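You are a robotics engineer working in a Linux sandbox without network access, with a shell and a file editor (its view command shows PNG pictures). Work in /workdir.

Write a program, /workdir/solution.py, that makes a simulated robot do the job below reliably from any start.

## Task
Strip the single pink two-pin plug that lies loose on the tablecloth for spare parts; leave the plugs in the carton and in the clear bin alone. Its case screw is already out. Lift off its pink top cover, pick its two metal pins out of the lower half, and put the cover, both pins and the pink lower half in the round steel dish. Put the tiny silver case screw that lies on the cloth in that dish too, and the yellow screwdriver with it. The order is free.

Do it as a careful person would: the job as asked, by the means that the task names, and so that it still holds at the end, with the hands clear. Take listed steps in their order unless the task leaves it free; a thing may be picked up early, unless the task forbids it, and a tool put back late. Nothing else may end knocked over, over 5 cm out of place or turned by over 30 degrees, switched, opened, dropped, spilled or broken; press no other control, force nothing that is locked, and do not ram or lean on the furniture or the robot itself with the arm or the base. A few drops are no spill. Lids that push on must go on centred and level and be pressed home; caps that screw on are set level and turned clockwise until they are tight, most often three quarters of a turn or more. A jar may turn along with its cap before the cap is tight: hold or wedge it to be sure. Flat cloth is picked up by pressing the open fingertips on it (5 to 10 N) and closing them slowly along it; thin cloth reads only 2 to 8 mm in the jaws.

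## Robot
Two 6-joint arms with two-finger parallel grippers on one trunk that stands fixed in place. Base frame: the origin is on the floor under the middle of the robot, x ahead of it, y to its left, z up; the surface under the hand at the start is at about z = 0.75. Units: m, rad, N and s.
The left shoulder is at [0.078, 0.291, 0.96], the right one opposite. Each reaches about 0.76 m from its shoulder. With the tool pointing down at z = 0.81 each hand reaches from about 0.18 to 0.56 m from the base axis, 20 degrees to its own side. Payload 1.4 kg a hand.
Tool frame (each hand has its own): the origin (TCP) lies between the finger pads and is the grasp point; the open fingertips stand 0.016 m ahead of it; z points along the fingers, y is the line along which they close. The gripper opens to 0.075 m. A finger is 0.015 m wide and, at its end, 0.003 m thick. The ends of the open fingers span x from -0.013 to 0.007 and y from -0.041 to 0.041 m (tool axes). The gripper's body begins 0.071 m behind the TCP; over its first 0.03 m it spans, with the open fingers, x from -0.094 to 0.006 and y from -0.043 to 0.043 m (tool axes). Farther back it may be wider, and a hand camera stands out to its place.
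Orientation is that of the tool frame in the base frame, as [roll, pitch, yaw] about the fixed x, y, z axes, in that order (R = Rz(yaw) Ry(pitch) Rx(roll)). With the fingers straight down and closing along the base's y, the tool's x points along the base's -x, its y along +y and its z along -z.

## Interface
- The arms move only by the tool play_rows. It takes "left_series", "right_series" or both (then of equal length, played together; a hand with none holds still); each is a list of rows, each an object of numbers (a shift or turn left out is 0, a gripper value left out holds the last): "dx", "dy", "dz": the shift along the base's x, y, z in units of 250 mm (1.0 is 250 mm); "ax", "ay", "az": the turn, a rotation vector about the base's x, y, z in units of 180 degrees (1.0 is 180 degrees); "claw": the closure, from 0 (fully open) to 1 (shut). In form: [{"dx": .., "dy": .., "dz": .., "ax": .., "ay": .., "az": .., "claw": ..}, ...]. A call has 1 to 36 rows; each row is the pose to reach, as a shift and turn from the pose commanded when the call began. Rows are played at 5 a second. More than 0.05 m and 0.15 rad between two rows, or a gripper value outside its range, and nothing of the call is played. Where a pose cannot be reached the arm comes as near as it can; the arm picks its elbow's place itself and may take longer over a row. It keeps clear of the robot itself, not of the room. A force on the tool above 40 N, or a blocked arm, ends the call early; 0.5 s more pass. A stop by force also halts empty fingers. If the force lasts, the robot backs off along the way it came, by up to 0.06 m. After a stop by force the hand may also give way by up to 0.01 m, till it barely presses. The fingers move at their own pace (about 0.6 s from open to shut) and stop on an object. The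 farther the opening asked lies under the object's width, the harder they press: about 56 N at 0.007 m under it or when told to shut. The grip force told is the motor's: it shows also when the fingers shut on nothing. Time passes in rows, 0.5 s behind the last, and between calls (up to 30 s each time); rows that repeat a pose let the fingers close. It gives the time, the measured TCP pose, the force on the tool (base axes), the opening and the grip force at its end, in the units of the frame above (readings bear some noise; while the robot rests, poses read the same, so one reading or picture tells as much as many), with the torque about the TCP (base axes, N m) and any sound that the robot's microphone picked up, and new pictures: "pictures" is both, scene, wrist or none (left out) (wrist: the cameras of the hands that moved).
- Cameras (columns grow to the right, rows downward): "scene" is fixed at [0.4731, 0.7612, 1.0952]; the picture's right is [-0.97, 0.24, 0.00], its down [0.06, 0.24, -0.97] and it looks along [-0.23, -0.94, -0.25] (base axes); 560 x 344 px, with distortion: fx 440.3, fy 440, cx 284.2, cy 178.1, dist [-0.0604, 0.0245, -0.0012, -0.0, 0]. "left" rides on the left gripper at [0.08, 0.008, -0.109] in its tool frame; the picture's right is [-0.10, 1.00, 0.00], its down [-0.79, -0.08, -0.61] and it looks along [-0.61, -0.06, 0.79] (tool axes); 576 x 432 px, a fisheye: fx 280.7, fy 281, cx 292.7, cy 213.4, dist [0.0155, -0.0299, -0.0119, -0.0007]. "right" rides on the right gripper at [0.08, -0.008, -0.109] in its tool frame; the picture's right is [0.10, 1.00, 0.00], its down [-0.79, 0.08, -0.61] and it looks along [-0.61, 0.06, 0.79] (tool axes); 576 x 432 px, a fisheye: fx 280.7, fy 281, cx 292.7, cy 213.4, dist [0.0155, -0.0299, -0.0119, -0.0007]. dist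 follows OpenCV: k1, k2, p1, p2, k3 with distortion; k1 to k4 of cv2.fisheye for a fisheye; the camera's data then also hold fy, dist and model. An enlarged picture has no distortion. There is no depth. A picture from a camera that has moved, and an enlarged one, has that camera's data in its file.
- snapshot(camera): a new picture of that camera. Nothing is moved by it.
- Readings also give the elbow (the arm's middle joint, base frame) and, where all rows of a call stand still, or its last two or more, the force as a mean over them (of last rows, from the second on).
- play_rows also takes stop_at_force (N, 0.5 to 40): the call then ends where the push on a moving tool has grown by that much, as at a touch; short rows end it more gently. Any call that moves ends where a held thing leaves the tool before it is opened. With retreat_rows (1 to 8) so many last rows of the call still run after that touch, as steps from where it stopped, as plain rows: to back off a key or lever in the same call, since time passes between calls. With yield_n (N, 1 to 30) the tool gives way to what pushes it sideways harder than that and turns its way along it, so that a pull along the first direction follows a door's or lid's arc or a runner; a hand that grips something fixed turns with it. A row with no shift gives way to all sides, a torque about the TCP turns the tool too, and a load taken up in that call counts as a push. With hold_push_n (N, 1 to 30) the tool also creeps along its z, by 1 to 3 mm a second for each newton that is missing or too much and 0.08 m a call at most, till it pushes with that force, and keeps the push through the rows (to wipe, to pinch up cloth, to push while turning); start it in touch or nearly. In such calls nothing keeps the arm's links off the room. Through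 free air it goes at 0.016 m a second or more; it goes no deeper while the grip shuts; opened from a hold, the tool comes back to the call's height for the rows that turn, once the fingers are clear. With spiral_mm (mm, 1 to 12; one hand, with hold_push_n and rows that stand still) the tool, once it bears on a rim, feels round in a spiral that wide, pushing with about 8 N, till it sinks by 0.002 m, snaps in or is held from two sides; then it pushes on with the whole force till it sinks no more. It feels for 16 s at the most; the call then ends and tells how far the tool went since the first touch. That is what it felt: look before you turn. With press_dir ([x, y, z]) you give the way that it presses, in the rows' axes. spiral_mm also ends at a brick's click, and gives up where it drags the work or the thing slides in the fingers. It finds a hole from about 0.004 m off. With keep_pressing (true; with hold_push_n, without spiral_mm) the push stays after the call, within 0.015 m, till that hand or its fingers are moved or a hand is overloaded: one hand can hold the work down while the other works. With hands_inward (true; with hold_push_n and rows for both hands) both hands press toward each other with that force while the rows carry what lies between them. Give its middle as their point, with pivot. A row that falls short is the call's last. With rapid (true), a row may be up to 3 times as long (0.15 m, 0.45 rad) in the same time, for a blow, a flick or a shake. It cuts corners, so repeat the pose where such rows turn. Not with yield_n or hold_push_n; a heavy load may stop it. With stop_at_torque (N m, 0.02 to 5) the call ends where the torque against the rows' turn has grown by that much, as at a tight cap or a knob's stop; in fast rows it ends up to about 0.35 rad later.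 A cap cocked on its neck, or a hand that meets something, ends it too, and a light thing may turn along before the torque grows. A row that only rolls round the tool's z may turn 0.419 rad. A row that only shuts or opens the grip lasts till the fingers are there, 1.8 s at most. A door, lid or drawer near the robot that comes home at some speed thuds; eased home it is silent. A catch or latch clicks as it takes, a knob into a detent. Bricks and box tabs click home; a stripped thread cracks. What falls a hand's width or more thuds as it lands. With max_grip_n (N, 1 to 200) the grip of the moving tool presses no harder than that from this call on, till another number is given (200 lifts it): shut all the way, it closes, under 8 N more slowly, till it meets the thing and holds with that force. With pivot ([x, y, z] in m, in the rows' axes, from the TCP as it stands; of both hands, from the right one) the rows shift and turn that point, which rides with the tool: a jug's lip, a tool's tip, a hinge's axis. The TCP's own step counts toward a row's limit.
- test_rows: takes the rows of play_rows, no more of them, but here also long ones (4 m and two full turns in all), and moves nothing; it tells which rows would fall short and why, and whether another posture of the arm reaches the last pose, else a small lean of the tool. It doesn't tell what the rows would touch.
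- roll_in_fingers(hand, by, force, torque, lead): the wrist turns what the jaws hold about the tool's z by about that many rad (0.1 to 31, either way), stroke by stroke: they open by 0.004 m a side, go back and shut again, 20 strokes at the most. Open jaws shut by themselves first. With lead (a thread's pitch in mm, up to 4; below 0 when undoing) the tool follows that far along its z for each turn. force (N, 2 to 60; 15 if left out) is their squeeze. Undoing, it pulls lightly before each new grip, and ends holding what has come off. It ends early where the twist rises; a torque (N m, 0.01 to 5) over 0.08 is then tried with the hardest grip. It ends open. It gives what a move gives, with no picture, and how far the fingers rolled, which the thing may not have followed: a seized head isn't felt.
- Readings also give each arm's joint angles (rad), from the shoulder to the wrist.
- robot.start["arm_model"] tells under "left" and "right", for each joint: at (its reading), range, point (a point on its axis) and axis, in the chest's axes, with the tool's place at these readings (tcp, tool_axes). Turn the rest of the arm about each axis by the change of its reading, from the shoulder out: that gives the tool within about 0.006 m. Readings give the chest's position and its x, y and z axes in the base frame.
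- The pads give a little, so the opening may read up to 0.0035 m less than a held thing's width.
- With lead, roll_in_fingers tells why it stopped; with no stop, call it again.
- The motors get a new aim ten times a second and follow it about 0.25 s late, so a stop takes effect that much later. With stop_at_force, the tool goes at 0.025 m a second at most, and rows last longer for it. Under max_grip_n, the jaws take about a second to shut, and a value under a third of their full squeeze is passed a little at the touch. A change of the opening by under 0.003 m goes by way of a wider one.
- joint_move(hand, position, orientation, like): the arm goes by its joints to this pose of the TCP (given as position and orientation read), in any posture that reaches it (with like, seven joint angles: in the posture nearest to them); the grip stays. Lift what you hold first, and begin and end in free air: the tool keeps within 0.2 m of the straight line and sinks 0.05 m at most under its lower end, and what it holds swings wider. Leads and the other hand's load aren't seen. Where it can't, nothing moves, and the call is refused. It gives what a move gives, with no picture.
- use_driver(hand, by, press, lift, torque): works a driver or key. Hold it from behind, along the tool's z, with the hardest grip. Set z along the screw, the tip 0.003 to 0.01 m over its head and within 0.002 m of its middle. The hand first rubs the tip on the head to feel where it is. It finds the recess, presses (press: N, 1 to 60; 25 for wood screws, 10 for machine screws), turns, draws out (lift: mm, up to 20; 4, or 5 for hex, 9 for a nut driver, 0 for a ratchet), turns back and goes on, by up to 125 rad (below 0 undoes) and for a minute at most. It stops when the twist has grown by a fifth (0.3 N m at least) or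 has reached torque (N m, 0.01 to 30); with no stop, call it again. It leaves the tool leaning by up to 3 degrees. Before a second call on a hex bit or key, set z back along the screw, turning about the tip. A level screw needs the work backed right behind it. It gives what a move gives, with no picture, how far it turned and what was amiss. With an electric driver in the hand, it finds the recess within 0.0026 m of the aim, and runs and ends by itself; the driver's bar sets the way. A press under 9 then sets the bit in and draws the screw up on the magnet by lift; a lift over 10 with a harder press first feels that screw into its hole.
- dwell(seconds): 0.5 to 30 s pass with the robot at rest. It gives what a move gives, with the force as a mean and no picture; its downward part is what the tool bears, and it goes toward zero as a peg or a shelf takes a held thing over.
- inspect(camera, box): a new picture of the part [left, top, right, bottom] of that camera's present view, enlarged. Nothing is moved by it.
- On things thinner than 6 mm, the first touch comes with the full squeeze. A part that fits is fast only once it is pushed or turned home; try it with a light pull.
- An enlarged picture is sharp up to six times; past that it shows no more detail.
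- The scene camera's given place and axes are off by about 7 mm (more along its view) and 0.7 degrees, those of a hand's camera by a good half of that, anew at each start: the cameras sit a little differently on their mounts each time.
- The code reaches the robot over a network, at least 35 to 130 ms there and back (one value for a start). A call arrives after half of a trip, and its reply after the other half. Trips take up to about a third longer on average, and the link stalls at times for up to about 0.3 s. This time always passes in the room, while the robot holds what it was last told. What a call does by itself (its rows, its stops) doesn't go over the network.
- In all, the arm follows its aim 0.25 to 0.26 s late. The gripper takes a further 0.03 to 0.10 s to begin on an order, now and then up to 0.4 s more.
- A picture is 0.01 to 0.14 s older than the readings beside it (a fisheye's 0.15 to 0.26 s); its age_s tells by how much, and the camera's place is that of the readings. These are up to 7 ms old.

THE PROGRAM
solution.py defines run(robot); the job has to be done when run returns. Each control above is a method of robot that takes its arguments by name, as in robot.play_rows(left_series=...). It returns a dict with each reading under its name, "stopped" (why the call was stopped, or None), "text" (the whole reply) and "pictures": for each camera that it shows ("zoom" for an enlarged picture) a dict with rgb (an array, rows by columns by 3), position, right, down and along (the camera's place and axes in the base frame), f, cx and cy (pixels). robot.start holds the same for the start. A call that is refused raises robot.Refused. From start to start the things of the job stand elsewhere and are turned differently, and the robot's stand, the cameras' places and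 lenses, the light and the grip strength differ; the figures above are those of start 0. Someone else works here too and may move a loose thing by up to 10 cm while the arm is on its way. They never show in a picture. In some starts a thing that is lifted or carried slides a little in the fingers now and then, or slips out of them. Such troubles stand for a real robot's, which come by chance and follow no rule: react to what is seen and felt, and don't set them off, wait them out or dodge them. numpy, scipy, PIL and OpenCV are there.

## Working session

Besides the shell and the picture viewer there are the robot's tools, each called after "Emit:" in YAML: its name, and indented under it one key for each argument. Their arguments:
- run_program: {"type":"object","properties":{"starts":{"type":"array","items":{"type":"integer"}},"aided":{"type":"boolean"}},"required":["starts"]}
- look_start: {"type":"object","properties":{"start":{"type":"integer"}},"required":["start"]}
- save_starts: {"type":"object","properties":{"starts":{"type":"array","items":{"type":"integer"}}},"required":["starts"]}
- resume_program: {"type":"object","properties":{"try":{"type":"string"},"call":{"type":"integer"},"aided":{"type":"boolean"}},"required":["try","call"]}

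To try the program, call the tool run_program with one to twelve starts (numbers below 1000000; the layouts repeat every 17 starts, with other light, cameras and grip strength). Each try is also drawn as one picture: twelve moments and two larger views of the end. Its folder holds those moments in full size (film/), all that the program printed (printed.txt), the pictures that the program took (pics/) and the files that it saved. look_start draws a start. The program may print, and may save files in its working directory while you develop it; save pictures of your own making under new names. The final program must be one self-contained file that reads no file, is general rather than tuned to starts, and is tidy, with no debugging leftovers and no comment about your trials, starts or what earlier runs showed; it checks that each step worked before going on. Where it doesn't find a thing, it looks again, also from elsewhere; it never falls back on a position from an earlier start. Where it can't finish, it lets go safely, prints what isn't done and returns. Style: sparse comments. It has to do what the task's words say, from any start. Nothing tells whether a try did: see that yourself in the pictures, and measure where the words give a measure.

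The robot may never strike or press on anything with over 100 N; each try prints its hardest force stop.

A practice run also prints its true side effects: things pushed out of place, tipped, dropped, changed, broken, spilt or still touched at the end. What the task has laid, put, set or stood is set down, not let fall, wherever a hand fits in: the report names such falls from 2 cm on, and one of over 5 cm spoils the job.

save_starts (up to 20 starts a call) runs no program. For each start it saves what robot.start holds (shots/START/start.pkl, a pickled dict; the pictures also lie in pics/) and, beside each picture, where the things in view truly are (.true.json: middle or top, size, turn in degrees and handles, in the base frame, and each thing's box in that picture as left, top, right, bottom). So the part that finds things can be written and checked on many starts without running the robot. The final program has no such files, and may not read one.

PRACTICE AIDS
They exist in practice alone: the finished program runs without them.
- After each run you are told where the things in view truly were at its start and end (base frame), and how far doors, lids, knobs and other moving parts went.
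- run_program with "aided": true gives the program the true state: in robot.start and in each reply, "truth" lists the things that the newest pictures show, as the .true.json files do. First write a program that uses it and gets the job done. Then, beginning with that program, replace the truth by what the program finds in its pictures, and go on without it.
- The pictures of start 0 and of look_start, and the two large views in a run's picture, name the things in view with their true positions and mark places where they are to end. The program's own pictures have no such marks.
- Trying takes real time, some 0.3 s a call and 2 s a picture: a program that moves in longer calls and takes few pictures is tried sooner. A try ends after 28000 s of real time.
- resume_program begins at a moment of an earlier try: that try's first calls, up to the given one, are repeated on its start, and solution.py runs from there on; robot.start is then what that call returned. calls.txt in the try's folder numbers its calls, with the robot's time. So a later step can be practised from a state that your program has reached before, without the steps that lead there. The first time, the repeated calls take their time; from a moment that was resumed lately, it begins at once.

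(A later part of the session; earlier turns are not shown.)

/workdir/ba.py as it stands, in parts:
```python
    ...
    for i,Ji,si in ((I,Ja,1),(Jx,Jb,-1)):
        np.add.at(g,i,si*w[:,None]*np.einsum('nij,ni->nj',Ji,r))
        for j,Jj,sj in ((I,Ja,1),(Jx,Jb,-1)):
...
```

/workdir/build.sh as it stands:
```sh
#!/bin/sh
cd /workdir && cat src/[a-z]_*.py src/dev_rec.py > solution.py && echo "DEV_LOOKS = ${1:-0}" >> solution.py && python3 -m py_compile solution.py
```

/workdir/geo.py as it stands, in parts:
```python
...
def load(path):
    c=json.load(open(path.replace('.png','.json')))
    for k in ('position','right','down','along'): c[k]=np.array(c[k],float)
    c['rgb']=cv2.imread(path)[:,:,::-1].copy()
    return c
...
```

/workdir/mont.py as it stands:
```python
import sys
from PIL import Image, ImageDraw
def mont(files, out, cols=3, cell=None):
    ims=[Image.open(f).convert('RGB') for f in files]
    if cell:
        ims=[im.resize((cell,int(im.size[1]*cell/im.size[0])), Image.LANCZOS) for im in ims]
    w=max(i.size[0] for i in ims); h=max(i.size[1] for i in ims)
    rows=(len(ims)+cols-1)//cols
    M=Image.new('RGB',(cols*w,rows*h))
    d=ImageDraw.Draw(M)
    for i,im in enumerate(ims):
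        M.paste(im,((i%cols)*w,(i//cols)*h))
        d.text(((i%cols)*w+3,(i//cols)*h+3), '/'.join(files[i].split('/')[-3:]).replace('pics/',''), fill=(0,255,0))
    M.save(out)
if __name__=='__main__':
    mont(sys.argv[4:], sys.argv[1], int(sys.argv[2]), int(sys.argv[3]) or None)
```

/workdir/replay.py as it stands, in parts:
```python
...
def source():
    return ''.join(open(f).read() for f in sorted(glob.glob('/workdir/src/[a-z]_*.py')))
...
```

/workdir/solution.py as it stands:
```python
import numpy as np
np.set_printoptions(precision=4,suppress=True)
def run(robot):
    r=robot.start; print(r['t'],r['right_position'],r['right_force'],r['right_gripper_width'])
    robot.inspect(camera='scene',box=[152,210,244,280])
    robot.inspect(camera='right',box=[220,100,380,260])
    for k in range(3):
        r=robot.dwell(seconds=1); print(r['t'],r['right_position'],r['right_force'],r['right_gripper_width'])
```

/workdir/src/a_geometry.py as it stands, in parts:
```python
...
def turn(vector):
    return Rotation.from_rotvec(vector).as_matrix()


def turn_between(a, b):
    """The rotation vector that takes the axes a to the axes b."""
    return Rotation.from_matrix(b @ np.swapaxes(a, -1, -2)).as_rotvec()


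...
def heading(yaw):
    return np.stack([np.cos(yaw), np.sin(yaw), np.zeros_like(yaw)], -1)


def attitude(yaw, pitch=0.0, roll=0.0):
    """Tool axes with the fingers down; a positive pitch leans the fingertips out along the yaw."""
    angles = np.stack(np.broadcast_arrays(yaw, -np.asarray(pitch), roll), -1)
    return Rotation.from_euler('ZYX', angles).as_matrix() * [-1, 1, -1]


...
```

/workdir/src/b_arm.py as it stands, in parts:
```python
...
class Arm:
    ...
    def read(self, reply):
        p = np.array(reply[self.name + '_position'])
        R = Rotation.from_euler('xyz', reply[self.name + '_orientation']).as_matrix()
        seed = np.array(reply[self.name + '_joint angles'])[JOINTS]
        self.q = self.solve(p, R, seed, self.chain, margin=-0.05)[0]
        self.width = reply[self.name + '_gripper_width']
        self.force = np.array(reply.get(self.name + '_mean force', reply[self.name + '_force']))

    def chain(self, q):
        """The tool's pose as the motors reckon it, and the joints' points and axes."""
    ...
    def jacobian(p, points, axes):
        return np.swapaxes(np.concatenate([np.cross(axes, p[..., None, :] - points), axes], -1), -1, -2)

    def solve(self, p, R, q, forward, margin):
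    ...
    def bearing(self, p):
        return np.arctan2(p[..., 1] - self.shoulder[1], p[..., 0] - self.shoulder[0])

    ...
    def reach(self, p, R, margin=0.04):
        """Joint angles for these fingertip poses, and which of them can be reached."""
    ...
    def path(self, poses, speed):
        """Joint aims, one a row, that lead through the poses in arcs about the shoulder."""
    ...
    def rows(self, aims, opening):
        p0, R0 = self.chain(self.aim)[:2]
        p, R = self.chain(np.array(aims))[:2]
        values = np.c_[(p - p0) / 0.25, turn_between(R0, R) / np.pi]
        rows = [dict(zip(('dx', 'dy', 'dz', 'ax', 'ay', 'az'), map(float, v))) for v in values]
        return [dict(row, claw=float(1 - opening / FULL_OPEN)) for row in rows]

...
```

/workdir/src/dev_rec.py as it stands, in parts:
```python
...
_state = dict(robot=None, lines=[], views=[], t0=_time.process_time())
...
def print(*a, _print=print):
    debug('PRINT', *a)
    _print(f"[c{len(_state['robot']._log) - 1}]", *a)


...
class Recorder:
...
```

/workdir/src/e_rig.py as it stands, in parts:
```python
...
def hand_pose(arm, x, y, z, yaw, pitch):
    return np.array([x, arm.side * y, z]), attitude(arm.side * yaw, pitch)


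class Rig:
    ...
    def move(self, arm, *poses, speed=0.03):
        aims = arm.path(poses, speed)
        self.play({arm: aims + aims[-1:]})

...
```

Emit:
resume_program:
  try: "007_start0"
  call: 76

```text
start 0: the program ran to its end; ended at 110 s after 5 calls; force stops 0; side effects: boxed plug cover is still touched; picture: runs/010_start0/film.png
truly, at the start (base frame, m): plug cover middle [0.449, 0.014, 0.762], turned -90.0 degrees; parts dish top [0.418, -0.151, 0.764], turned -167.0 degrees; plug pin middle [0.564, -0.075, 0.754], turned 134.0 degrees; plug pin middle [0.52, 0.038, 0.754], turned -160.0 degrees; upper-row plug middle [0.449, 0.014, 0.754], turned -90.0 degrees; yellow screwdriver middle [0.398, 0.188, 0.759], turned -155.0 degrees; steel parts dish middle [0.418, -0.151, 0.771], turned -167.0 degrees; remote control middle [0.579, 0.42, 0.761], turned -92.0 degrees
truly, at the end (base frame, m): plug cover middle [0.448, 0.013, 0.779], turned -90.0 degrees; parts dish top [0.418, -0.151, 0.764], turned -167.0 degrees; plug pin middle [0.564, -0.075, 0.754], turned 134.0 degrees; plug pin middle [0.52, 0.038, 0.754], turned -160.0 degrees; upper-row plug middle [0.449, 0.014, 0.754], turned -90.0 degrees; yellow screwdriver middle [0.398, 0.188, 0.759], turned -155.0 degrees; steel parts dish middle [0.418, -0.151, 0.771], turned -167.0 degrees; socket box middle [0.7, -0.242, 0.769], turned -62.0 degrees; previous channel key middle [0.583, 0.407, 0.772], slid to -0.0 (shut 0.0, open 0.001); remote control middle [0.579, 0.42, 0.761], turned -92.0 degrees; wide carton flap middle [0.801, 0.251, 0.841], turned to 214.0 degrees (shut 0.0, open 120.0)
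truly, parts that move: wide carton flap turns from 0 (shut) to 120 (open) degrees: 214 at the start, 214 to 214 on the way, 214 at the end; terminal screw turns from 720 (shut) to 0 (open) degrees: 0 at the start, 0 to 0 on the way, 0 at the end; previous channel key slides from 0 (shut) to 1 (open) mm: -0 at the start, -0 to -0 on the way, -0 at the end
104.8 [0.4544, 0.0098, 0.7974] [1.5, 1.4, -2.4] 0.0274
106.6 [0.4545, 0.0098, 0.7976] [1.3, 1.0, -2.4] 0.0274
108.2 [0.4546, 0.0098, 0.7977] [2.0, 2.1, -1.7] 0.0274
109.7 [0.4547, 0.0098, 0.7979] [1.5, 2.1, -2.2] 0.0274
```

```bash
cd /workdir && python3 mont.py /tmp/m1.png 2 600 $(ls runs/010_start0/pics/*.png | tail -2)
```

```text
(no output)
```

View /tmp/m1.png

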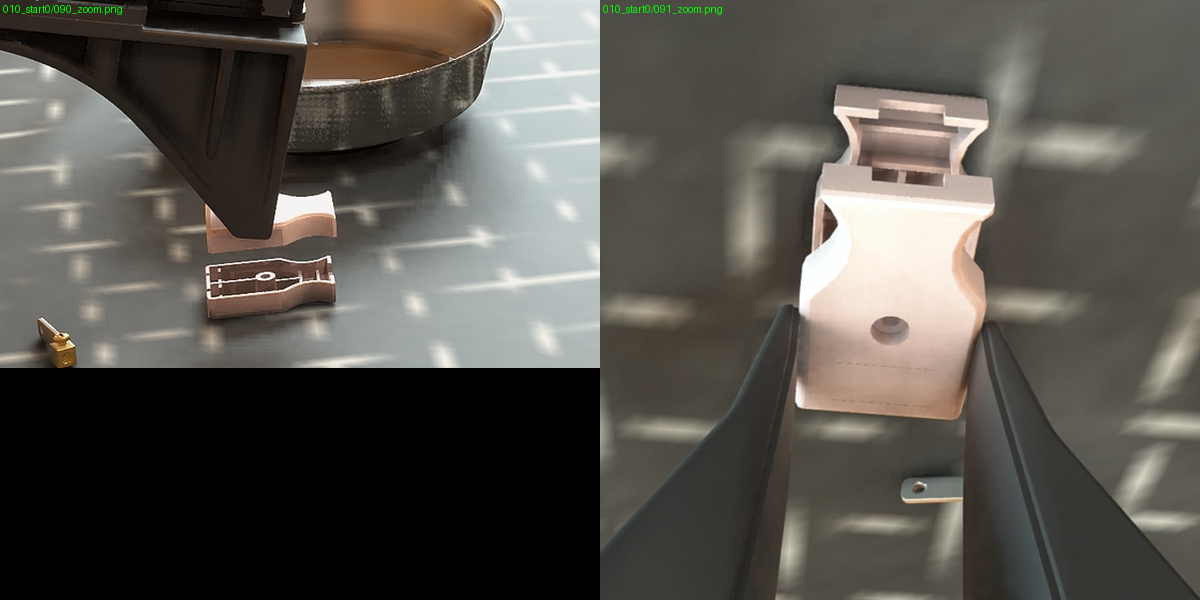

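```bash
cd /workdir && cat > exp_sys.py <<'EOF'
def run(robot):
    robot = _state['robot'] = Recorder(robot)
    rig=Rig(robot); arm=rig.arms[1]; out=[]
    P=np.array([0.45,0.0,0.84]); R=attitude(0.2,0.2)
    rig.move(rig.arms[0],hand_pose(rig.arms[0],*PARK))
    arm.opening=0.04
    rig.move(arm,(P,R))
    def go(tag,aims):
        series=arm.rows(aims,arm.opening)
        r=robot.play_rows(right_series=series,pictures='none'); arm.read(r); arm.aim=np.array(aims[-1])
        out.append((tag,arm.aim.copy(),arm.q.copy(),np.r_[r['right_force'],r['right_wrist_torque']],r['t']))
    q0=arm.reach(P,R)[0]
    go('init',[q0]*3)
    for j in (1,2,3,0):
        for s in [1]*8+[-1]*16+[1]*8:
            a=arm.aim.copy(); a[j]+=s*(0.005 if j==1 else 0.003); go(f'stair{j}',[a]*3)
    rnd=np.random.default_rng(1)
    for k in range(10):
        t=P+rnd.uniform(-0.01,0.01,3); qt=arm.reach(t,R)[0]
        go('up',[arm.reach(t+0.025*UP,R)[0]]*2)
        go('plain',[arm.reach(t+h*UP,R)[0] for h in (0.016,0.01,0.005,0,0,0)])
        go('wait',[qt]*3)
        arm.opening=0.0; go('jolt',[qt]*3); arm.opening=0.02
        go('up',[arm.reach(t+0.025*UP,R)[0]]*2)
        go('plain2',[arm.reach(t+h*UP,R)[0] for h in (0.016,0.01,0.005,0,0,0)])
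        go('degauss',[qt+FRICTION*a for a in (2,2,-1.8,-1.8,1.5,1.5,-1.2,-1.2,0.9,0.9,-0.6,-0.6,0.3,0,0)])
    _pickle.dump(dict(out=out,log=robot._log),open('sys.pkl','wb'))
EOF
./build.sh && cat exp_sys.py >> solution.py
```

```text
(no output)
```

Emit:
run_program:
  starts: [0,3]

```text
start 0: the program ran to its end; ended at 276 s after 201 calls; force stops 0; side effects: none; picture: runs/011_start0/film.png
truly, at the start (base frame, m): plug cover middle [0.449, 0.014, 0.762], turned -90.0 degrees; parts dish top [0.418, -0.151, 0.764], turned -167.0 degrees; plug pin middle [0.564, -0.075, 0.754], turned 134.0 degrees; plug pin middle [0.52, 0.038, 0.754], turned -160.0 degrees; upper-row plug middle [0.449, 0.014, 0.754], turned -90.0 degrees; yellow screwdriver middle [0.398, 0.188, 0.759], turned -155.0 degrees; steel parts dish middle [0.418, -0.151, 0.771], turned -167.0 degrees; remote control middle [0.579, 0.42, 0.761], turned -92.0 degrees
truly, at the end (base frame, m): plug cover middle [0.449, 0.014, 0.762], turned -90.0 degrees; parts dish top [0.418, -0.151, 0.764], turned -167.0 degrees; plug pin middle [0.564, -0.075, 0.754], turned 134.0 degrees; plug pin middle [0.52, 0.038, 0.754], turned -160.0 degrees; upper-row plug middle [0.449, 0.014, 0.754], turned -90.0 degrees; case screw middle [0.265, 0.064, 0.757], turned 149.0 degrees; yellow screwdriver middle [0.398, 0.188, 0.759], turned -155.0 degrees; steel parts dish middle [0.418, -0.151, 0.771], turned -167.0 degrees; socket box middle [0.7, -0.242, 0.769], turned -62.0 degrees; remote control middle [0.579, 0.42, 0.761], turned -92.0 degrees
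truly, parts that move: wide carton flap turns from 0 (shut) to 120 (open) degrees: 214 at the start, 214 to 214 on the way, 214 at the end

start 3: the program ran to its end; ended at 276 s after 201 calls; force stops 0; side effects: none; picture: runs/011_start3/film.png
truly, at the start (base frame, m): plug cover middle [0.429, 0.0, 0.762], turned -90.0 degrees; parts dish top [0.381, -0.166, 0.764], turned -165.0 degrees; plug pin middle [0.501, -0.044, 0.754], turned -148.0 degrees; plug pin middle [0.473, 0.115, 0.754], turned 21.0 degrees; upper-row plug middle [0.429, 0.0, 0.754], turned -90.0 degrees; yellow screwdriver middle [0.366, 0.145, 0.759], turned 120.0 degrees; steel parts dish middle [0.381, -0.166, 0.771], turned -165.0 degrees
truly, at the end (base frame, m): plug cover middle [0.429, 0.0, 0.762], turned -90.0 degrees; parts dish top [0.381, -0.166, 0.764], turned -165.0 degrees; plug pin middle [0.501, -0.044, 0.754], turned -148.0 degrees; plug pin middle [0.473, 0.115, 0.754], turned 21.0 degrees; upper-row plug middle [0.429, 0.0, 0.754], turned -90.0 degrees; case screw middle [0.363, 0.036, 0.757], turned 113.0 degrees; yellow screwdriver middle [0.366, 0.145, 0.759], turned 120.0 degrees; steel parts dish middle [0.381, -0.166, 0.771], turned -165.0 degrees; socket box middle [0.75, -0.192, 0.769], turned -62.0 degrees; remote control middle [0.629, 0.47, 0.761], turned -92.0 degrees
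```

```bash
cd /workdir && cat > /tmp/sys.py <<'EOF'
import sys; sys.path.insert(0,'/workdir')
import pickle,numpy as np,replay
np.set_printoptions(precision=0,suppress=True,linewidth=220)
for s in (0,3):
    D=pickle.load(open(f'/workdir/runs/011_start{s}/sys.pkl','rb')); out=D['out']
    for j in (1,2,3,0):
        rows=[o for o in out if o[0]==f'stair{j}']; a0=rows[-1][1][j]
        print(j,'aim',np.array([(o[1][j]-a0)*1000 for o in rows]).astype(int)) if s==0 and j<3 else 0
        print(j,'q  ',np.array([round((o[2][j]-a0)*1000) for o in rows]), 'others range',np.ptp([o[2] for o in rows],axis=0)*1000)
    for tag in('plain','wait','jolt','plain2','degauss'):
        E=np.array([(o[2]-o[1])*1000 for o in out if o[0]==tag]); print(tag,'mean',E.mean(0),'sd',np.array2string(E.std(0),precision=1),'elbow',E[:,2],'sh',E[:,1])
EOF
python3 /tmp/sys.py
```

```text
1 aim [  5  10  15  20  25  30  35  40  35  30  25  20  15  10   5   0  -5 -10 -15 -20 -25 -30 -35 -40 -35 -30 -25 -20 -15 -10  -5   0]
1 q   [ -9  -9   2   7  18  20  32  30  31  30  29  29  30  21  22  11  13   5   4   2  -2 -16 -14 -24 -28 -29 -26 -26 -25 -23 -26 -19] others range [ 2. 60. 28. 20.  5.  8.]
2 aim [  3   6   9  12  15  18  21  24  21  18  15  12   9   6   3   0  -3  -6  -9 -12 -15 -18 -21 -24 -21 -18 -15 -12  -9  -6  -3   0]
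2 q   [ 11   4   5  23  25  26  29  13  12  17  16   5   5   5   4   5   1  10  11  -6  -5  -6 -11 -11  -9 -14 -16 -13  -5   7   3   5] others range [ 3. 21. 45. 17.  5.  3.]
3 q   [  0  -1   1   2   5   8  15  18  21  18  22  22  24  19  20  20  -7  -9  -4  -4  -6 -12 -11 -12 -11 -21 -25 -21 -13 -11  -5  -5] others range [ 3.  6. 30. 49.  2.  3.]
0 aim [  3   6   9  12  15  18  21  24  21  18  15  12   9   6   3   0  -3  -6  -9 -12 -15 -18 -21 -24 -21 -18 -15 -12  -9  -6  -3   0]
0 q   [  2   3   7   9  13  16  17  20  19  18  17  15  14  11   7   5   1  -2  -6  -9 -12 -15 -17 -21 -20 -18 -16 -15 -11  -9  -6  -4] others range [40.  6. 15. 13.  3.  4.]
plain mean [ -0.   1. -11.  11.   1.  -1.] sd [ 2.8 11.8  6.   2.5  2.   5.2] elbow [ -2. -14. -22. -14. -19. -12.  -7. -11.  -9.  -3.] sh [-16.  10.  16.  19.  -6.   3.  10.  -9.  -8. -10.]
wait mean [ -0.   1. -11.  11.   1.  -1.] sd [ 2.9 11.6  6.1  2.5  2.2  5.2] elbow [ -1. -14. -21. -15. -17. -12.  -6. -15. -10.  -3.] sh [-17.  10.  16.  19.  -7.   4.  10.  -6.  -7. -10.]
jolt mean [-0.  1. -6.  6.  1. -1.] sd [ 2.8 11.4 10.   6.3  2.   4.5] elbow [  4.  14.  -7. -18. -14. -11.  -7. -14. -13.   5.] sh [-17.   2.  16.  21.  -8.   3.  10.  -6.  -4.  -9.]
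plain2 mean [-0. -1. -5.  6.  1. -1.] sd [2.8 6.2 7.9 5.4 2.6 4.9] elbow [-21.  -4.  -8.   3.  -4. -16.   4.   4.  -7.  -5.] sh [ -7.   5.   5.   9. -10.   2.   5.  -8.  -3.  -4.]
degauss mean [ 0.  6. -5.  4.  1. -0.] sd [1.1 6.5 9.  5.3 1.3 2.1] elbow [ -5. -23.   0.  -6.   8.  -6.  -2.   2.   3. -18.] sh [13. 19.  4.  8. -3.  5. -0.  4.  2. 13.]
1 q   [ -1   6   5   4   2  17  28  26  29  28  28  27  29  26  24  25  14  19  14  10  11  -5 -15 -16 -16 -17 -15 -18 -18 -12 -15 -11] others range [ 3. 47. 48. 30.  4.  3.]
2 q   [  5  16  16   6  12  20  21  30  23  27  25  19  12   9   4 -11 -16 -21 -19 -19 -18 -19 -42 -39 -36 -23 -15 -13  -7  -7  -9  -7] others range [ 4. 19. 72. 22.  3.  3.]
3 q   [  1   1  18  17  13  23  23  23  22  29  15  15  13  14  14  14   9   9   9 -12 -11  -9 -14  -8 -13 -13 -10 -14 -14 -14  -1   1] others range [ 4.  6. 21. 43.  3.  3.]
0 q   [  2   3   8  10  13  15  16  20  20  16  16  15  14  12   9   6   2   0  -5  -7 -10 -13 -17 -20 -20 -19 -16 -15 -13  -9  -7  -4] others range [40.  8. 23. 19.  2.  6.]
plain mean [-0.  2. -9.  8.  1. -2.] sd [2.9 9.  8.1 6.4 2.  2.9] elbow [  4. -25.  -0. -18.  -9.  -2. -11.  -8. -11. -11.] sh [-10.   6.  12.  14. -10.   6.   6.  -5.  -7.  13.]
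wait mean [-0.  2. -9.  9.  1. -2.] sd [2.9 8.8 7.5 6.1 2.1 2.9] elbow [  1. -24.   0. -18.  -8.  -2. -11.  -8.  -9. -11.] sh [ -7.   5.  11.  14. -10.   6.   6.  -5.  -8.  13.]
jolt mean [-1.  2. -4.  4.  0. -2.] sd [2.4 8.4 9.  6.7 1.9 2.7] elbow [  2. -12.   7. -17.   6.  11.  -9.  -9.  -7. -11.] sh [ -7.   6.   9.  13. -11.   4.   5.  -4.  -8.  13.]
plain2 mean [  0.   4. -17.  14.   1.  -1.] sd [1.9 7.5 9.3 6.3 2.1 1.8] elbow [-20. -21. -18. -16.   7. -23. -16. -21. -29.  -9.] sh [ -2.   7.  13.  12. -13.   5.   5.  -3.   2.  11.]
degauss mean [ 0.  5. -3.  2.  1. -1.] sd [ 1.3  7.8 11.6  5.3  1.7  2. ] elbow [  6. -28.  12.  -7.  -2.  -7.   2.  -7. -10.  14.] sh [ -0.  11. -12.   6.   9.   9.   9.  17.   5.  -2.]
```

```bash
cd /workdir && cat > /tmp/sys2.py <<'EOF'
import sys; sys.path.insert(0,'/workdir')
import pickle,numpy as np,replay,cv2
exec(replay.source())
np.set_printoptions(precision=2,suppress=True,linewidth=220)
import matplotlib
EOF
python3 -c "import matplotlib" 2>&1; cat > /tmp/sys2.py <<'EOF'
import sys; sys.path.insert(0,'/workdir')
import pickle,numpy as np,replay,cv2
exec(replay.source())
np.set_printoptions(precision=2,suppress=True,linewidth=220)
ims=[]
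for s in (0,3):
    D=pickle.load(open(f'/workdir/runs/011_start{s}/sys.pkl','rb')); out=D['out']; st=D['log'][0][2]
    for p in st['pictures'].values(): p['rgb']=np.zeros((2,2,3))
    arm=Arm(st,'right')
    A=np.array([o[1] for o in out]); Q=np.array([o[2] for o in out]); W=np.array([o[3] for o in out])
    p,R,pts,ax=arm.chain(Q); J=arm.jacobian(p,pts,ax); tau=np.einsum('nij,ni->nj',J,W)
    E=A-Q
    for j in range(6):
        c=np.polyfit(E[:,j],tau[:,j],1); print(s,j,'kp',round(c[0],1),'off',round(c[1],2),'res',round(np.std(tau[:,j]-np.polyval(c,E[:,j])),3),'sd',round(tau[:,j].std(),3))
    dp=(p-arm.chain(A)[0])*1000; dr=turn_between(arm.chain(A)[1],R)*1000
    rad=heading(arm.bearing(p)); tan=np.cross(UP,rad)
    series=[('z mm',dp[:,2],8),('radial mm',(dp*rad).sum(1),8),('pitch mrad',(dr*tan).sum(1),2),('sh -E',-E[:,1]*1000,2),('sh tau',tau[:,1],20),('el -E',-E[:,2]*1000,2),('el tau',tau[:,2],20),('wr -E',-E[:,3]*1000,2),('wr tau',tau[:,3],100)]
    if s==0:
      im=np.full((130*len(series),1620,3),255,np.uint8)
      for k,(n,y,sc) in enumerate(series):
        y0=65+130*k; cv2.line(im,(0,y0),(1620,y0),(200,200,200)); cv2.putText(im,n,(3,y0-45),0,0.5,(0,0,0))
        P=np.c_[10+8*np.arange(len(y)),y0-sc*y].astype(np.int32); cv2.polylines(im,[P],False,(200,0,0))
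        for o,pt in zip(out,P): cv2.circle(im,tuple(map(int,pt)),2,{'jolt':(0,0,255),'wait':(0,160,0),'degauss':(200,0,200),'up':(0,200,200)}.get(o[0],(200,0,0)),-1)
      for x in (1,33,65,97,129): cv2.line(im,(6+8*x,0),(6+8*x,2000),(150,150,150))
      cv2.imwrite('/tmp/m1.png',im)
EOF
python3 /tmp/sys2.py
```

```text
Traceback (most recent call last):
  File "<string>", line 1, in <module>
    import matplotlib
ModuleNotFoundError: No module named 'matplotlib'
0 0 kp -35.6 off -0.04 res 0.255 sd 0.267
0 1 kp -13.1 off 0.02 res 0.607 sd 0.62
0 2 kp -16.4 off 0.05 res 0.895 sd 0.908
0 3 kp 8.4 off 0.04 res 0.759 sd 0.762
0 4 kp 4.8 off 0.02 res 0.094 sd 0.094
0 5 kp -4.6 off -0.01 res 0.073 sd 0.075
3 0 kp -31.4 off -0.05 res 0.255 sd 0.266
3 1 kp -9.2 off 0.06 res 0.637 sd 0.643
3 2 kp -11.4 off 0.13 res 0.963 sd 0.97
3 3 kp -7.1 off 0.02 res 0.806 sd 0.807
3 4 kp 1.2 off 0.02 res 0.095 sd 0.095
3 5 kp -3.2 off -0.01 res 0.078 sd 0.079
```

View /tmp/m1.png

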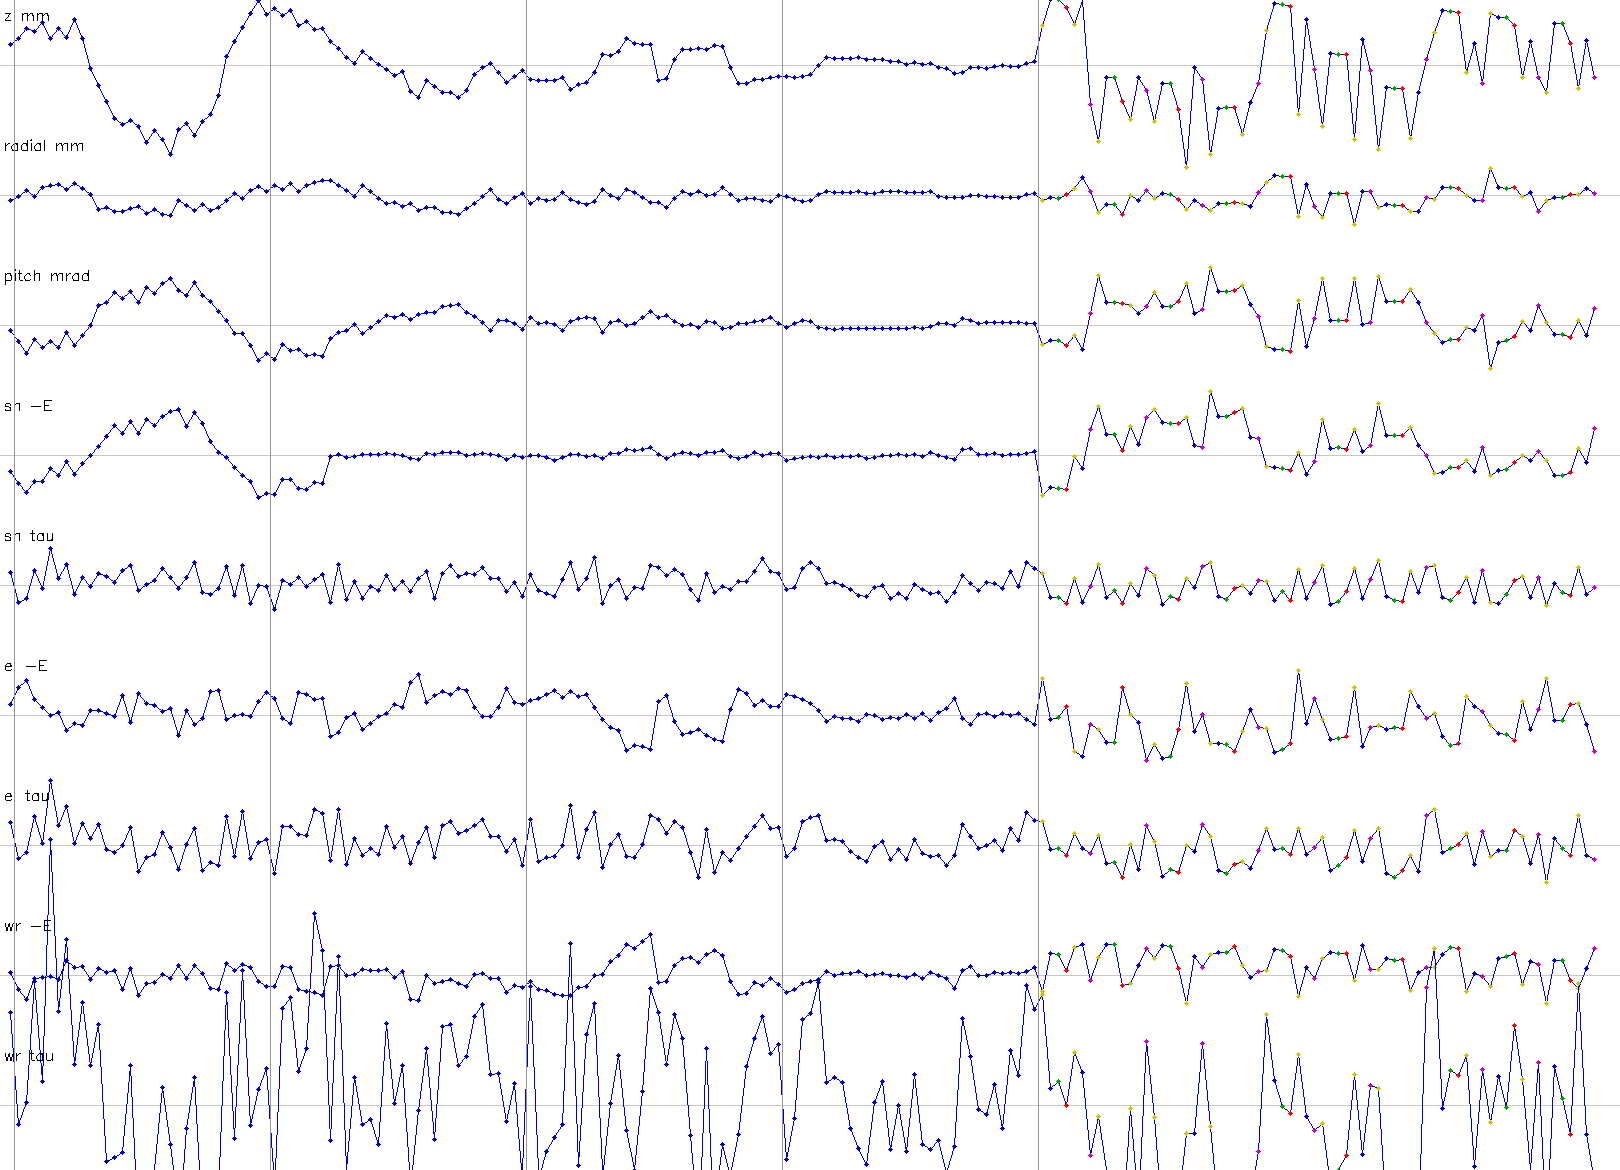

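```bash
cd /workdir && cat > exp_sys.py <<'EOF'
def run(robot):
    robot = _state['robot'] = Recorder(robot)
    rig=Rig(robot); arm=rig.arms[1]; out=[]
    P=np.array([0.45,0.0,0.84]); R=attitude(0.2,0.2)
    rig.move(rig.arms[0],hand_pose(rig.arms[0],*PARK))
    arm.opening=0.04
    rig.move(arm,(P,R))
    def go(tag,aims,**k):
        series=arm.rows(aims,arm.opening)
        r=robot.play_rows(right_series=series,pictures='none',**k); arm.read(r); arm.aim=np.array(aims[-1])
        out.append((tag,arm.aim.copy(),arm.q.copy(),np.r_[r['right_force'],r['right_wrist_torque']],r['t']))
    at=lambda h: arm.reach(P+h*UP,R)[0]
    def fresh():
        arm.opening=0.04
        go('up',[at(0.025)]*2); go('plain',[at(h) for h in (0.016,0.01,0.005,0,0,0)])
    for rep in range(2):
        fresh()
        for k in range(8): go('still',[at(0)]*6)
        fresh()
        for k in range(12): go('tiny',[at(1e-5*(k%2*2-1))]*2)
        fresh()
        for k in range(12): arm.opening=0.04-0.004*(1-k%2); go('claw4',[at(0)]*2)
        fresh()
        for k in range(12): arm.opening=0.04-0.03*(1-k%2); go('claw30',[at(0)]*2)
        fresh()
        for k in range(12): arm.opening=0.04-0.0005*(1+k); go('creep',[at(0)]*2)
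        fresh()
        for k in range(20): go('mm',[at(-0.001*(k+1))]*2)
        for k in range(20): go('mmup',[at(-0.02+0.001*(k+1))]*2)
    _pickle.dump(dict(out=out,log=robot._log),open('sys.pkl','wb'))
EOF
./build.sh && cat exp_sys.py >> solution.py
cat > /tmp/sys3.py <<'EOF'
import sys; sys.path.insert(0,'/workdir')
import pickle,numpy as np,replay,cv2,itertools
exec(replay.source())
np.set_printoptions(precision=1,suppress=True,linewidth=220)
for run in sys.argv[1:]:
    D=pickle.load(open(f'/workdir/runs/{run}/sys.pkl','rb')); out=D['out']; st=D['log'][0][2]
    for p in st['pictures'].values(): p['rgb']=np.zeros((2,2,3))
    arm=Arm(st,'right')
    for tag,g in itertools.groupby(out,key=lambda o:o[0]):
        g=list(g)
        if tag=='up': continue
        A=np.array([o[1] for o in g]); Q=np.array([o[2] for o in g])
        z=(arm.chain(Q)[0]-arm.chain(A)[0])[:,2]*1000
        print(tag,z,end=' ' if tag=='plain' else '\n')
        if tag in('tiny','claw30','mm'): print('      el',np.round((Q-A)[:,2]*1000).astype(int),'sh',np.round((Q-A)[:,1]*1000).astype(int),'Fr',np.round([o[3][:2]@[.79,.61] for o in g]).astype(int))
EOF
```

```text
(no output)
```

Emit:
run_program:
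  starts: [3]

```text
start 3: the program ran to its end; ended at 253 s after 218 calls; force stops 0; side effects: none; picture: runs/012_start3/film.png
truly, at the start (base frame, m): plug cover middle [0.429, 0.0, 0.762], turned -90.0 degrees; parts dish top [0.381, -0.166, 0.764], turned -165.0 degrees; plug pin middle [0.501, -0.044, 0.754], turned -148.0 degrees; plug pin middle [0.473, 0.115, 0.754], turned 21.0 degrees; upper-row plug middle [0.429, 0.0, 0.754], turned -90.0 degrees; yellow screwdriver middle [0.366, 0.145, 0.759], turned 120.0 degrees; steel parts dish middle [0.381, -0.166, 0.771], turned -165.0 degrees
truly, at the end (base frame, m): plug cover middle [0.429, 0.0, 0.762], turned -90.0 degrees; parts dish top [0.381, -0.166, 0.764], turned -165.0 degrees; plug pin middle [0.501, -0.044, 0.754], turned -148.0 degrees; plug pin middle [0.473, 0.115, 0.754], turned 21.0 degrees; upper-row plug middle [0.429, 0.0, 0.754], turned -90.0 degrees; case screw middle [0.363, 0.036, 0.757], turned 113.0 degrees; yellow screwdriver middle [0.366, 0.145, 0.759], turned 120.0 degrees; steel parts dish middle [0.381, -0.166, 0.771], turned -165.0 degrees; socket box middle [0.75, -0.192, 0.769], turned -62.0 degrees; remote control middle [0.629, 0.47, 0.761], turned -92.0 degrees
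```

```bash
cd /workdir && python3 /tmp/sys3.py 012_start3
```

```text
plain [3.7] still [3.7 3.6 3.5 3.4 3.4 3.3 3.2 3.2]
plain [1.5] tiny [1.4 1.4 1.3 1.3 1.3 1.2 1.2 1.2 1.1 1.1 1.1 1.1]
      el [-6 -6 -6 -5 -5 -4 -4 -4 -3 -3 -3 -2] sh [ 0  0  0  0  0  0  0  0 -1 -1 -1 -1] Fr [3 3 3 3 3 3 3 3 4 3 3 2]
plain [3.] claw4 [ 3.  -1.2 -1.2 -1.1 -1.1 -1.1 -1.1 -1.1 -1.  -1.  -1.  -1. ]
plain [-0.2] claw30 [-0.2 -0.2 -0.2 -0.2 -0.2 -0.2 -0.2 -0.2 -0.2 -0.2 -0.2 -0.2]
      el [3 2 3 2 3 2 3 2 2 2 3 2] sh [-1 -1 -1 -1 -1 -1 -1 -1 -1  0 -1 -1] Fr [1 1 1 1 0 0 0 0 0 1 0 0]
plain [5.7] creep [5.6 1.9 1.9 0.8 0.7 0.3 0.3 0.3 1.5 1.5 0.9 0.5]
plain [-1.3] mm [-2.1 -2.1 -2.8 -1.8 -1.2 -0.6  0.4 -0.9 -0.4  0.6  0.4 -0.1  0.9  0.   1.1  2.1  2.9  4.   4.8  5.8]
      el [ -6  -4   7   2   4  -5  -7  -3   0   1  -2   4  -2   7   4   1  -8  -6  -7 -11] sh [ 8  7  2  3  1  4  3  3  1 -2  0 -2 -1 -4 -5 -5 -2 -5 -6 -6] Fr [  0   5   5   5   4   4   3   3   4   9   3   4   2 -10  -1  -1  -1  -2  -4  -2]
mmup [ 4.8  3.8  3.3  2.4  1.5  0.5  0.4 -0.7 -1.8 -1.5 -2.2 -2.9 -3.  -4.  -4.2 -5.1 -5.4 -5.2 -4.2 -4.7]
plain [0.2] still [ 0.2  0.1  0.1  0.   0.   0.  -0.1 -0.1]
plain [-1.] tiny [-1.  -1.  -1.  -1.  -1.  -1.  -1.  -1.  -1.  -1.1 -1.1 -1.1]
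      el [-4 -4 -4 -4 -4 -3 -3 -3 -3 -2 -2 -2] sh [4 4 4 4 4 4 4 4 4 4 4 4] Fr [3 3 3 2 2 3 3 3 2 3 2 2]
plain [2.5] claw4 [1.5 1.5 1.4 1.4 1.3 1.3 1.2 1.2 1.2 1.2 1.1 1.1]
plain [0.5] claw30 [0.7 1.  1.2 1.2 1.2 1.2 1.1 1.1 1.1 1.1 1.1 1.1]
      el [-13 -15 -12 -11 -11 -11 -10 -10 -12 -12 -12 -12] sh [6 6 4 3 3 3 3 3 4 4 4 4] Fr [-3 -5 -5 -1  1  0  0  1  0  1  1  0]
plain [4.4] creep [ 4.4 -0.1 -0.1 -0.6 -0.6 -0.6 -0.5  1.3  1.3  1.3  1.3  1.3]
plain [1.5] mm [0.9 1.  1.6 1.7 2.3 3.4 3.8 3.  4.  4.8 5.7 6.3 4.7 5.4 6.3 7.3 7.3 7.2 8.  6.8]
      el [ -6  -9 -12 -11 -14 -18 -19 -10 -12 -15 -21 -18 -14 -16 -19 -21 -22 -14 -20 -16] sh [ 1  3  3  3  3  2  2 -1 -2 -2 -1 -3 -2 -3 -3 -4 -4 -8 -6 -6] Fr [ 3  4  3 -4 -4  0  7  2  1  0  0  1  0 -3 -2 -3  4  5  1  1]
mmup [ 5.7  4.8  3.8  2.8  1.8  0.9  1.5  1.   0.  -0.5 -1.4  0.2 -0.4  0.5 -0.1 -0.7 -1.6 -2.4 -2.7 -2.7]
```

```bash
cd /workdir
cat > /tmp/cmd.py <<'EOF'
import sys; sys.path.insert(0,'/workdir')
import pickle,numpy as np,replay
exec(replay.source())
np.set_printoptions(precision=3,suppress=True,linewidth=220)
for run in('007_start0','007_start7'):
    log=pickle.load(open(f'/workdir/runs/{run}/log.pkl','rb'))['log']; st=log[0][2]
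    for p in st['pictures'].values(): p['rgb']=np.zeros((2,2,3))
    for name in('left','right'):
        arm=Arm(st,name); p,R=arm.chain(arm.q)[:2]; worst=[]
        for c,(n,a,r) in enumerate(log):
            if name+'_series' in a:
                l=a[name+'_series'][-1]; p=p+0.25*np.array([l['dx'],l['dy'],l['dz']]); R=turn(np.pi*np.array([l['ax'],l['ay'],l['az']]))@R
                arm.read(r); pm,Rm=arm.chain(arm.q)[:2]; qa=arm.solve(p,R,arm.q,arm.chain,-0.05)[0]
                worst.append((c,np.round((pm-p)*1000,1),np.round((arm.q-qa)*1000).astype(int),qa,r[name+'_force'],len(a[name+'_series']),r['t']))
        print(run,name)
        big=[w for w in worst if np.abs(w[2]).max()>60]
        for w in big[:5]: print('  ',*w)
EOF
python3 /tmp/cmd.py; grep -v " look " runs/007_start0/debug.txt | sed -n '/c7[0-9][0-9] /p' | cut -c1-150 | head -40
```

```text
007_start0 left
   171 [11.7  6.8 -7. ] [-17  62 -92  38  20 -26] [0.617 0.978 0.747 1.341 1.592 0.892] [6.2, -5.2, 1.2] 17 288.8
   173 [11.6  4.6 -5.8] [-18  45 -62  23  15 -15] [0.651 0.883 0.986 1.383 1.418 0.748] [6.0, -3.7, 0.9] 4 293.2
   175 [10.8 -0.7  5. ] [  -4   52 -118   44    6  -20] [0.389 0.992 0.751 1.263 1.687 0.935] [-3.2, 0.8, -1.0] 7 297.0
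   185 [12.5  7.2  1. ] [  -7   53 -112   38   18  -13] [-0.071  0.945  0.92   1.404  1.433  0.763] [-1.7, 0.7, -0.1] 9 322.3
   191 [11.6  1.9  3. ] [  -3   73 -149   58   10  -12] [0.162 1.029 0.713 1.174 1.87  1.002] [-14.6, 3.5, -2.6] 13 337.5
007_start0 right
   87 [-4.2 -0.8 14. ] [  1 -25 -21  68   1   6] [ 0.318  0.708  1.71   0.55   1.559 -0.114] [1.2, 0.4, 7.8] 1 116.0
   88 [-5.8 -1.3 15.2] [  2 -31 -16  73   2   8] [ 0.318  0.708  1.716  0.533  1.559 -0.115] [-0.8, -0.2, 8.6] 1 116.7
   89 [-8.8 -2.  16.1] [  2 -33 -17  87   1   8] [ 0.318  0.708  1.716  0.533  1.559 -0.115] [-1.3, -0.7, 0.0] 3 118.4
   564 [ 3.8 -2.4  4.2] [ -3  24 -65  38   9   2] [ 0.211  1.147  0.656  1.037  0.957 -1.019] [3.8, 0.2, 1.0] 17 1152.8
   703 [ 70.2 -47.9  16.3] [-160 -165  245  -70   20   24] [ 1.407  1.061  0.812  1.113  1.502 -0.321] [-3.1, -9.9, 0.4] 30 1458.9
007_start7 left
   181 [43.3 31.3  2.6] [-138  124 -156  -36    8  -11] [-0.229 -0.149  2.455  1.153  1.591  0.022] [14.9, 6.6, 8.5] 13 218.2
007_start7 right
[c701 p336] plug? [('plug', 0.41), ('shell', 0.41)] [0.133 0.207 0.75 ] 2.84
[c701 p336] plug? [('plug', 0.27), ('shell', 0.39)] [ 0.674 -0.329  0.75 ] 1.74
[c701 p336] grip plan plug [1.1, 0.2] right [0.134 0.202 0.761] [100.  11.   0.] 0.044
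[c703 p336] PRINT the arm fell short
[c703 p336] grip plan plug [1.1, 0.2] right [0.134 0.202 0.761] [100.  11.   0.] 0.044
[c704 p336] PRINT the arm fell short
[c704 p336] grip plan plug [1.1, 0.2] right [0.134 0.202 0.761] [100.  11.   0.] 0.044
[c705 p336] PRINT the arm fell short
[c705 p336] grip plan pin [1.1, 1.8] left [0.516 0.061 0.753] [-73.  17.   0.] 0.022
[c709 p338] small? True [0.518 0.051 0.755] mm 34.7 8.1 brass 76
[c709 p338] seen pin [0.515 0.062 0.75 ] [-0.481  0.554  0.   ] 6 1.0
[c709 p338] grip plan pin [1.0, 1.9] left [0.515 0.061 0.753] [-67.  17.   0.] 0.022
[c719 p339] settled 6 [-1.361  0.112 -0.609]
[c720 p339] closed 5.5 at [0.51  0.065 0.753] [ 0.59 -0.85  1.67]
[c722 p339] lifted 5.5
[c724 p341] release plan 0.0 [-0.022  0.032  0.768] [-27.  16.  -1.] fall 0.0
[c726 p342] dish 0.41 [ 0.422 -0.141]
[c729 p342] settled 1 [-0.881 -1.172 -1.316]
[c729 p342] letting go 5.5 [-6.6  7.4 -0.7]
[c734 p344] grip plan pin [3.7, 0.8] right [ 0.576 -0.054  0.753] [21. 23.  0.] 0.022
[c738 p346] PRINT the pin is not where it was
[c743 p350] small? True [0.449 0.021 0.755] mm 8.6 6.6 brass 0
[c743 p350] found upright screw [0.448 0.014 0.75 ] 0
[c744 p351] small? False [0.45  0.021 0.755] mm 8.4 4.8 brass 0
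[c746 p353] small? True [0.449 0.022 0.755] mm 8.3 6.2 brass 0
[c746 p353] found upright screw [0.448 0.014 0.75 ] 0
[c748 p355] small? False [0.658 0.05  0.755] mm 31.2 3.0 brass 22
[c749 p356] small? False [ 0.573 -0.053  0.755] mm 15.0 7.9 brass 55
[c752 p359] small? False [0.66  0.065 0.755] mm 86.3 6.2 brass 186
[c752 p359] small? False [0.67  0.071 0.755] mm 86.1 5.7 brass 67
[c754 p361] small? True [ 0.686 -0.297  0.755] mm 19.2 13.2 brass 0
[c754 p361] small? True [ 0.637 -0.192  0.755] mm 18.9 9.8 brass 0
[c754 p361] small? False [ 0.615 -0.108  0.755] mm 11.4 2.6 brass 0
[c754 p361] small? False [ 0.767 -0.341  0.755] mm 20.7 12.7 brass 0
[c754 p361] small? False [ 0.668 -0.176  0.755] mm 20.1 7.1 brass 0
[c754 p361] small? False [ 0.89  -0.531  0.755] mm 19.3 5.1 brass 0
[c754 p361] small? False [ 0.758 -0.317  0.755] mm 13.7 2.7 brass 0
[c756 p363] small? False [ 0.665 -0.262  0.755] mm 5.0 2.7 brass 8
[c756 p363] small? False [ 0.767 -0.272  0.755] mm 36.3 3.7 brass 0
[c756 p363] small? True [ 0.75  -0.261  0.755] mm 14.9 12.5 brass 0
```

```bash
cd /workdir && python3 pv.py 007_start0 3 520 737-738 743 53 56-57
```

```text
[737, 738, 743, 53, 56, 57]
```

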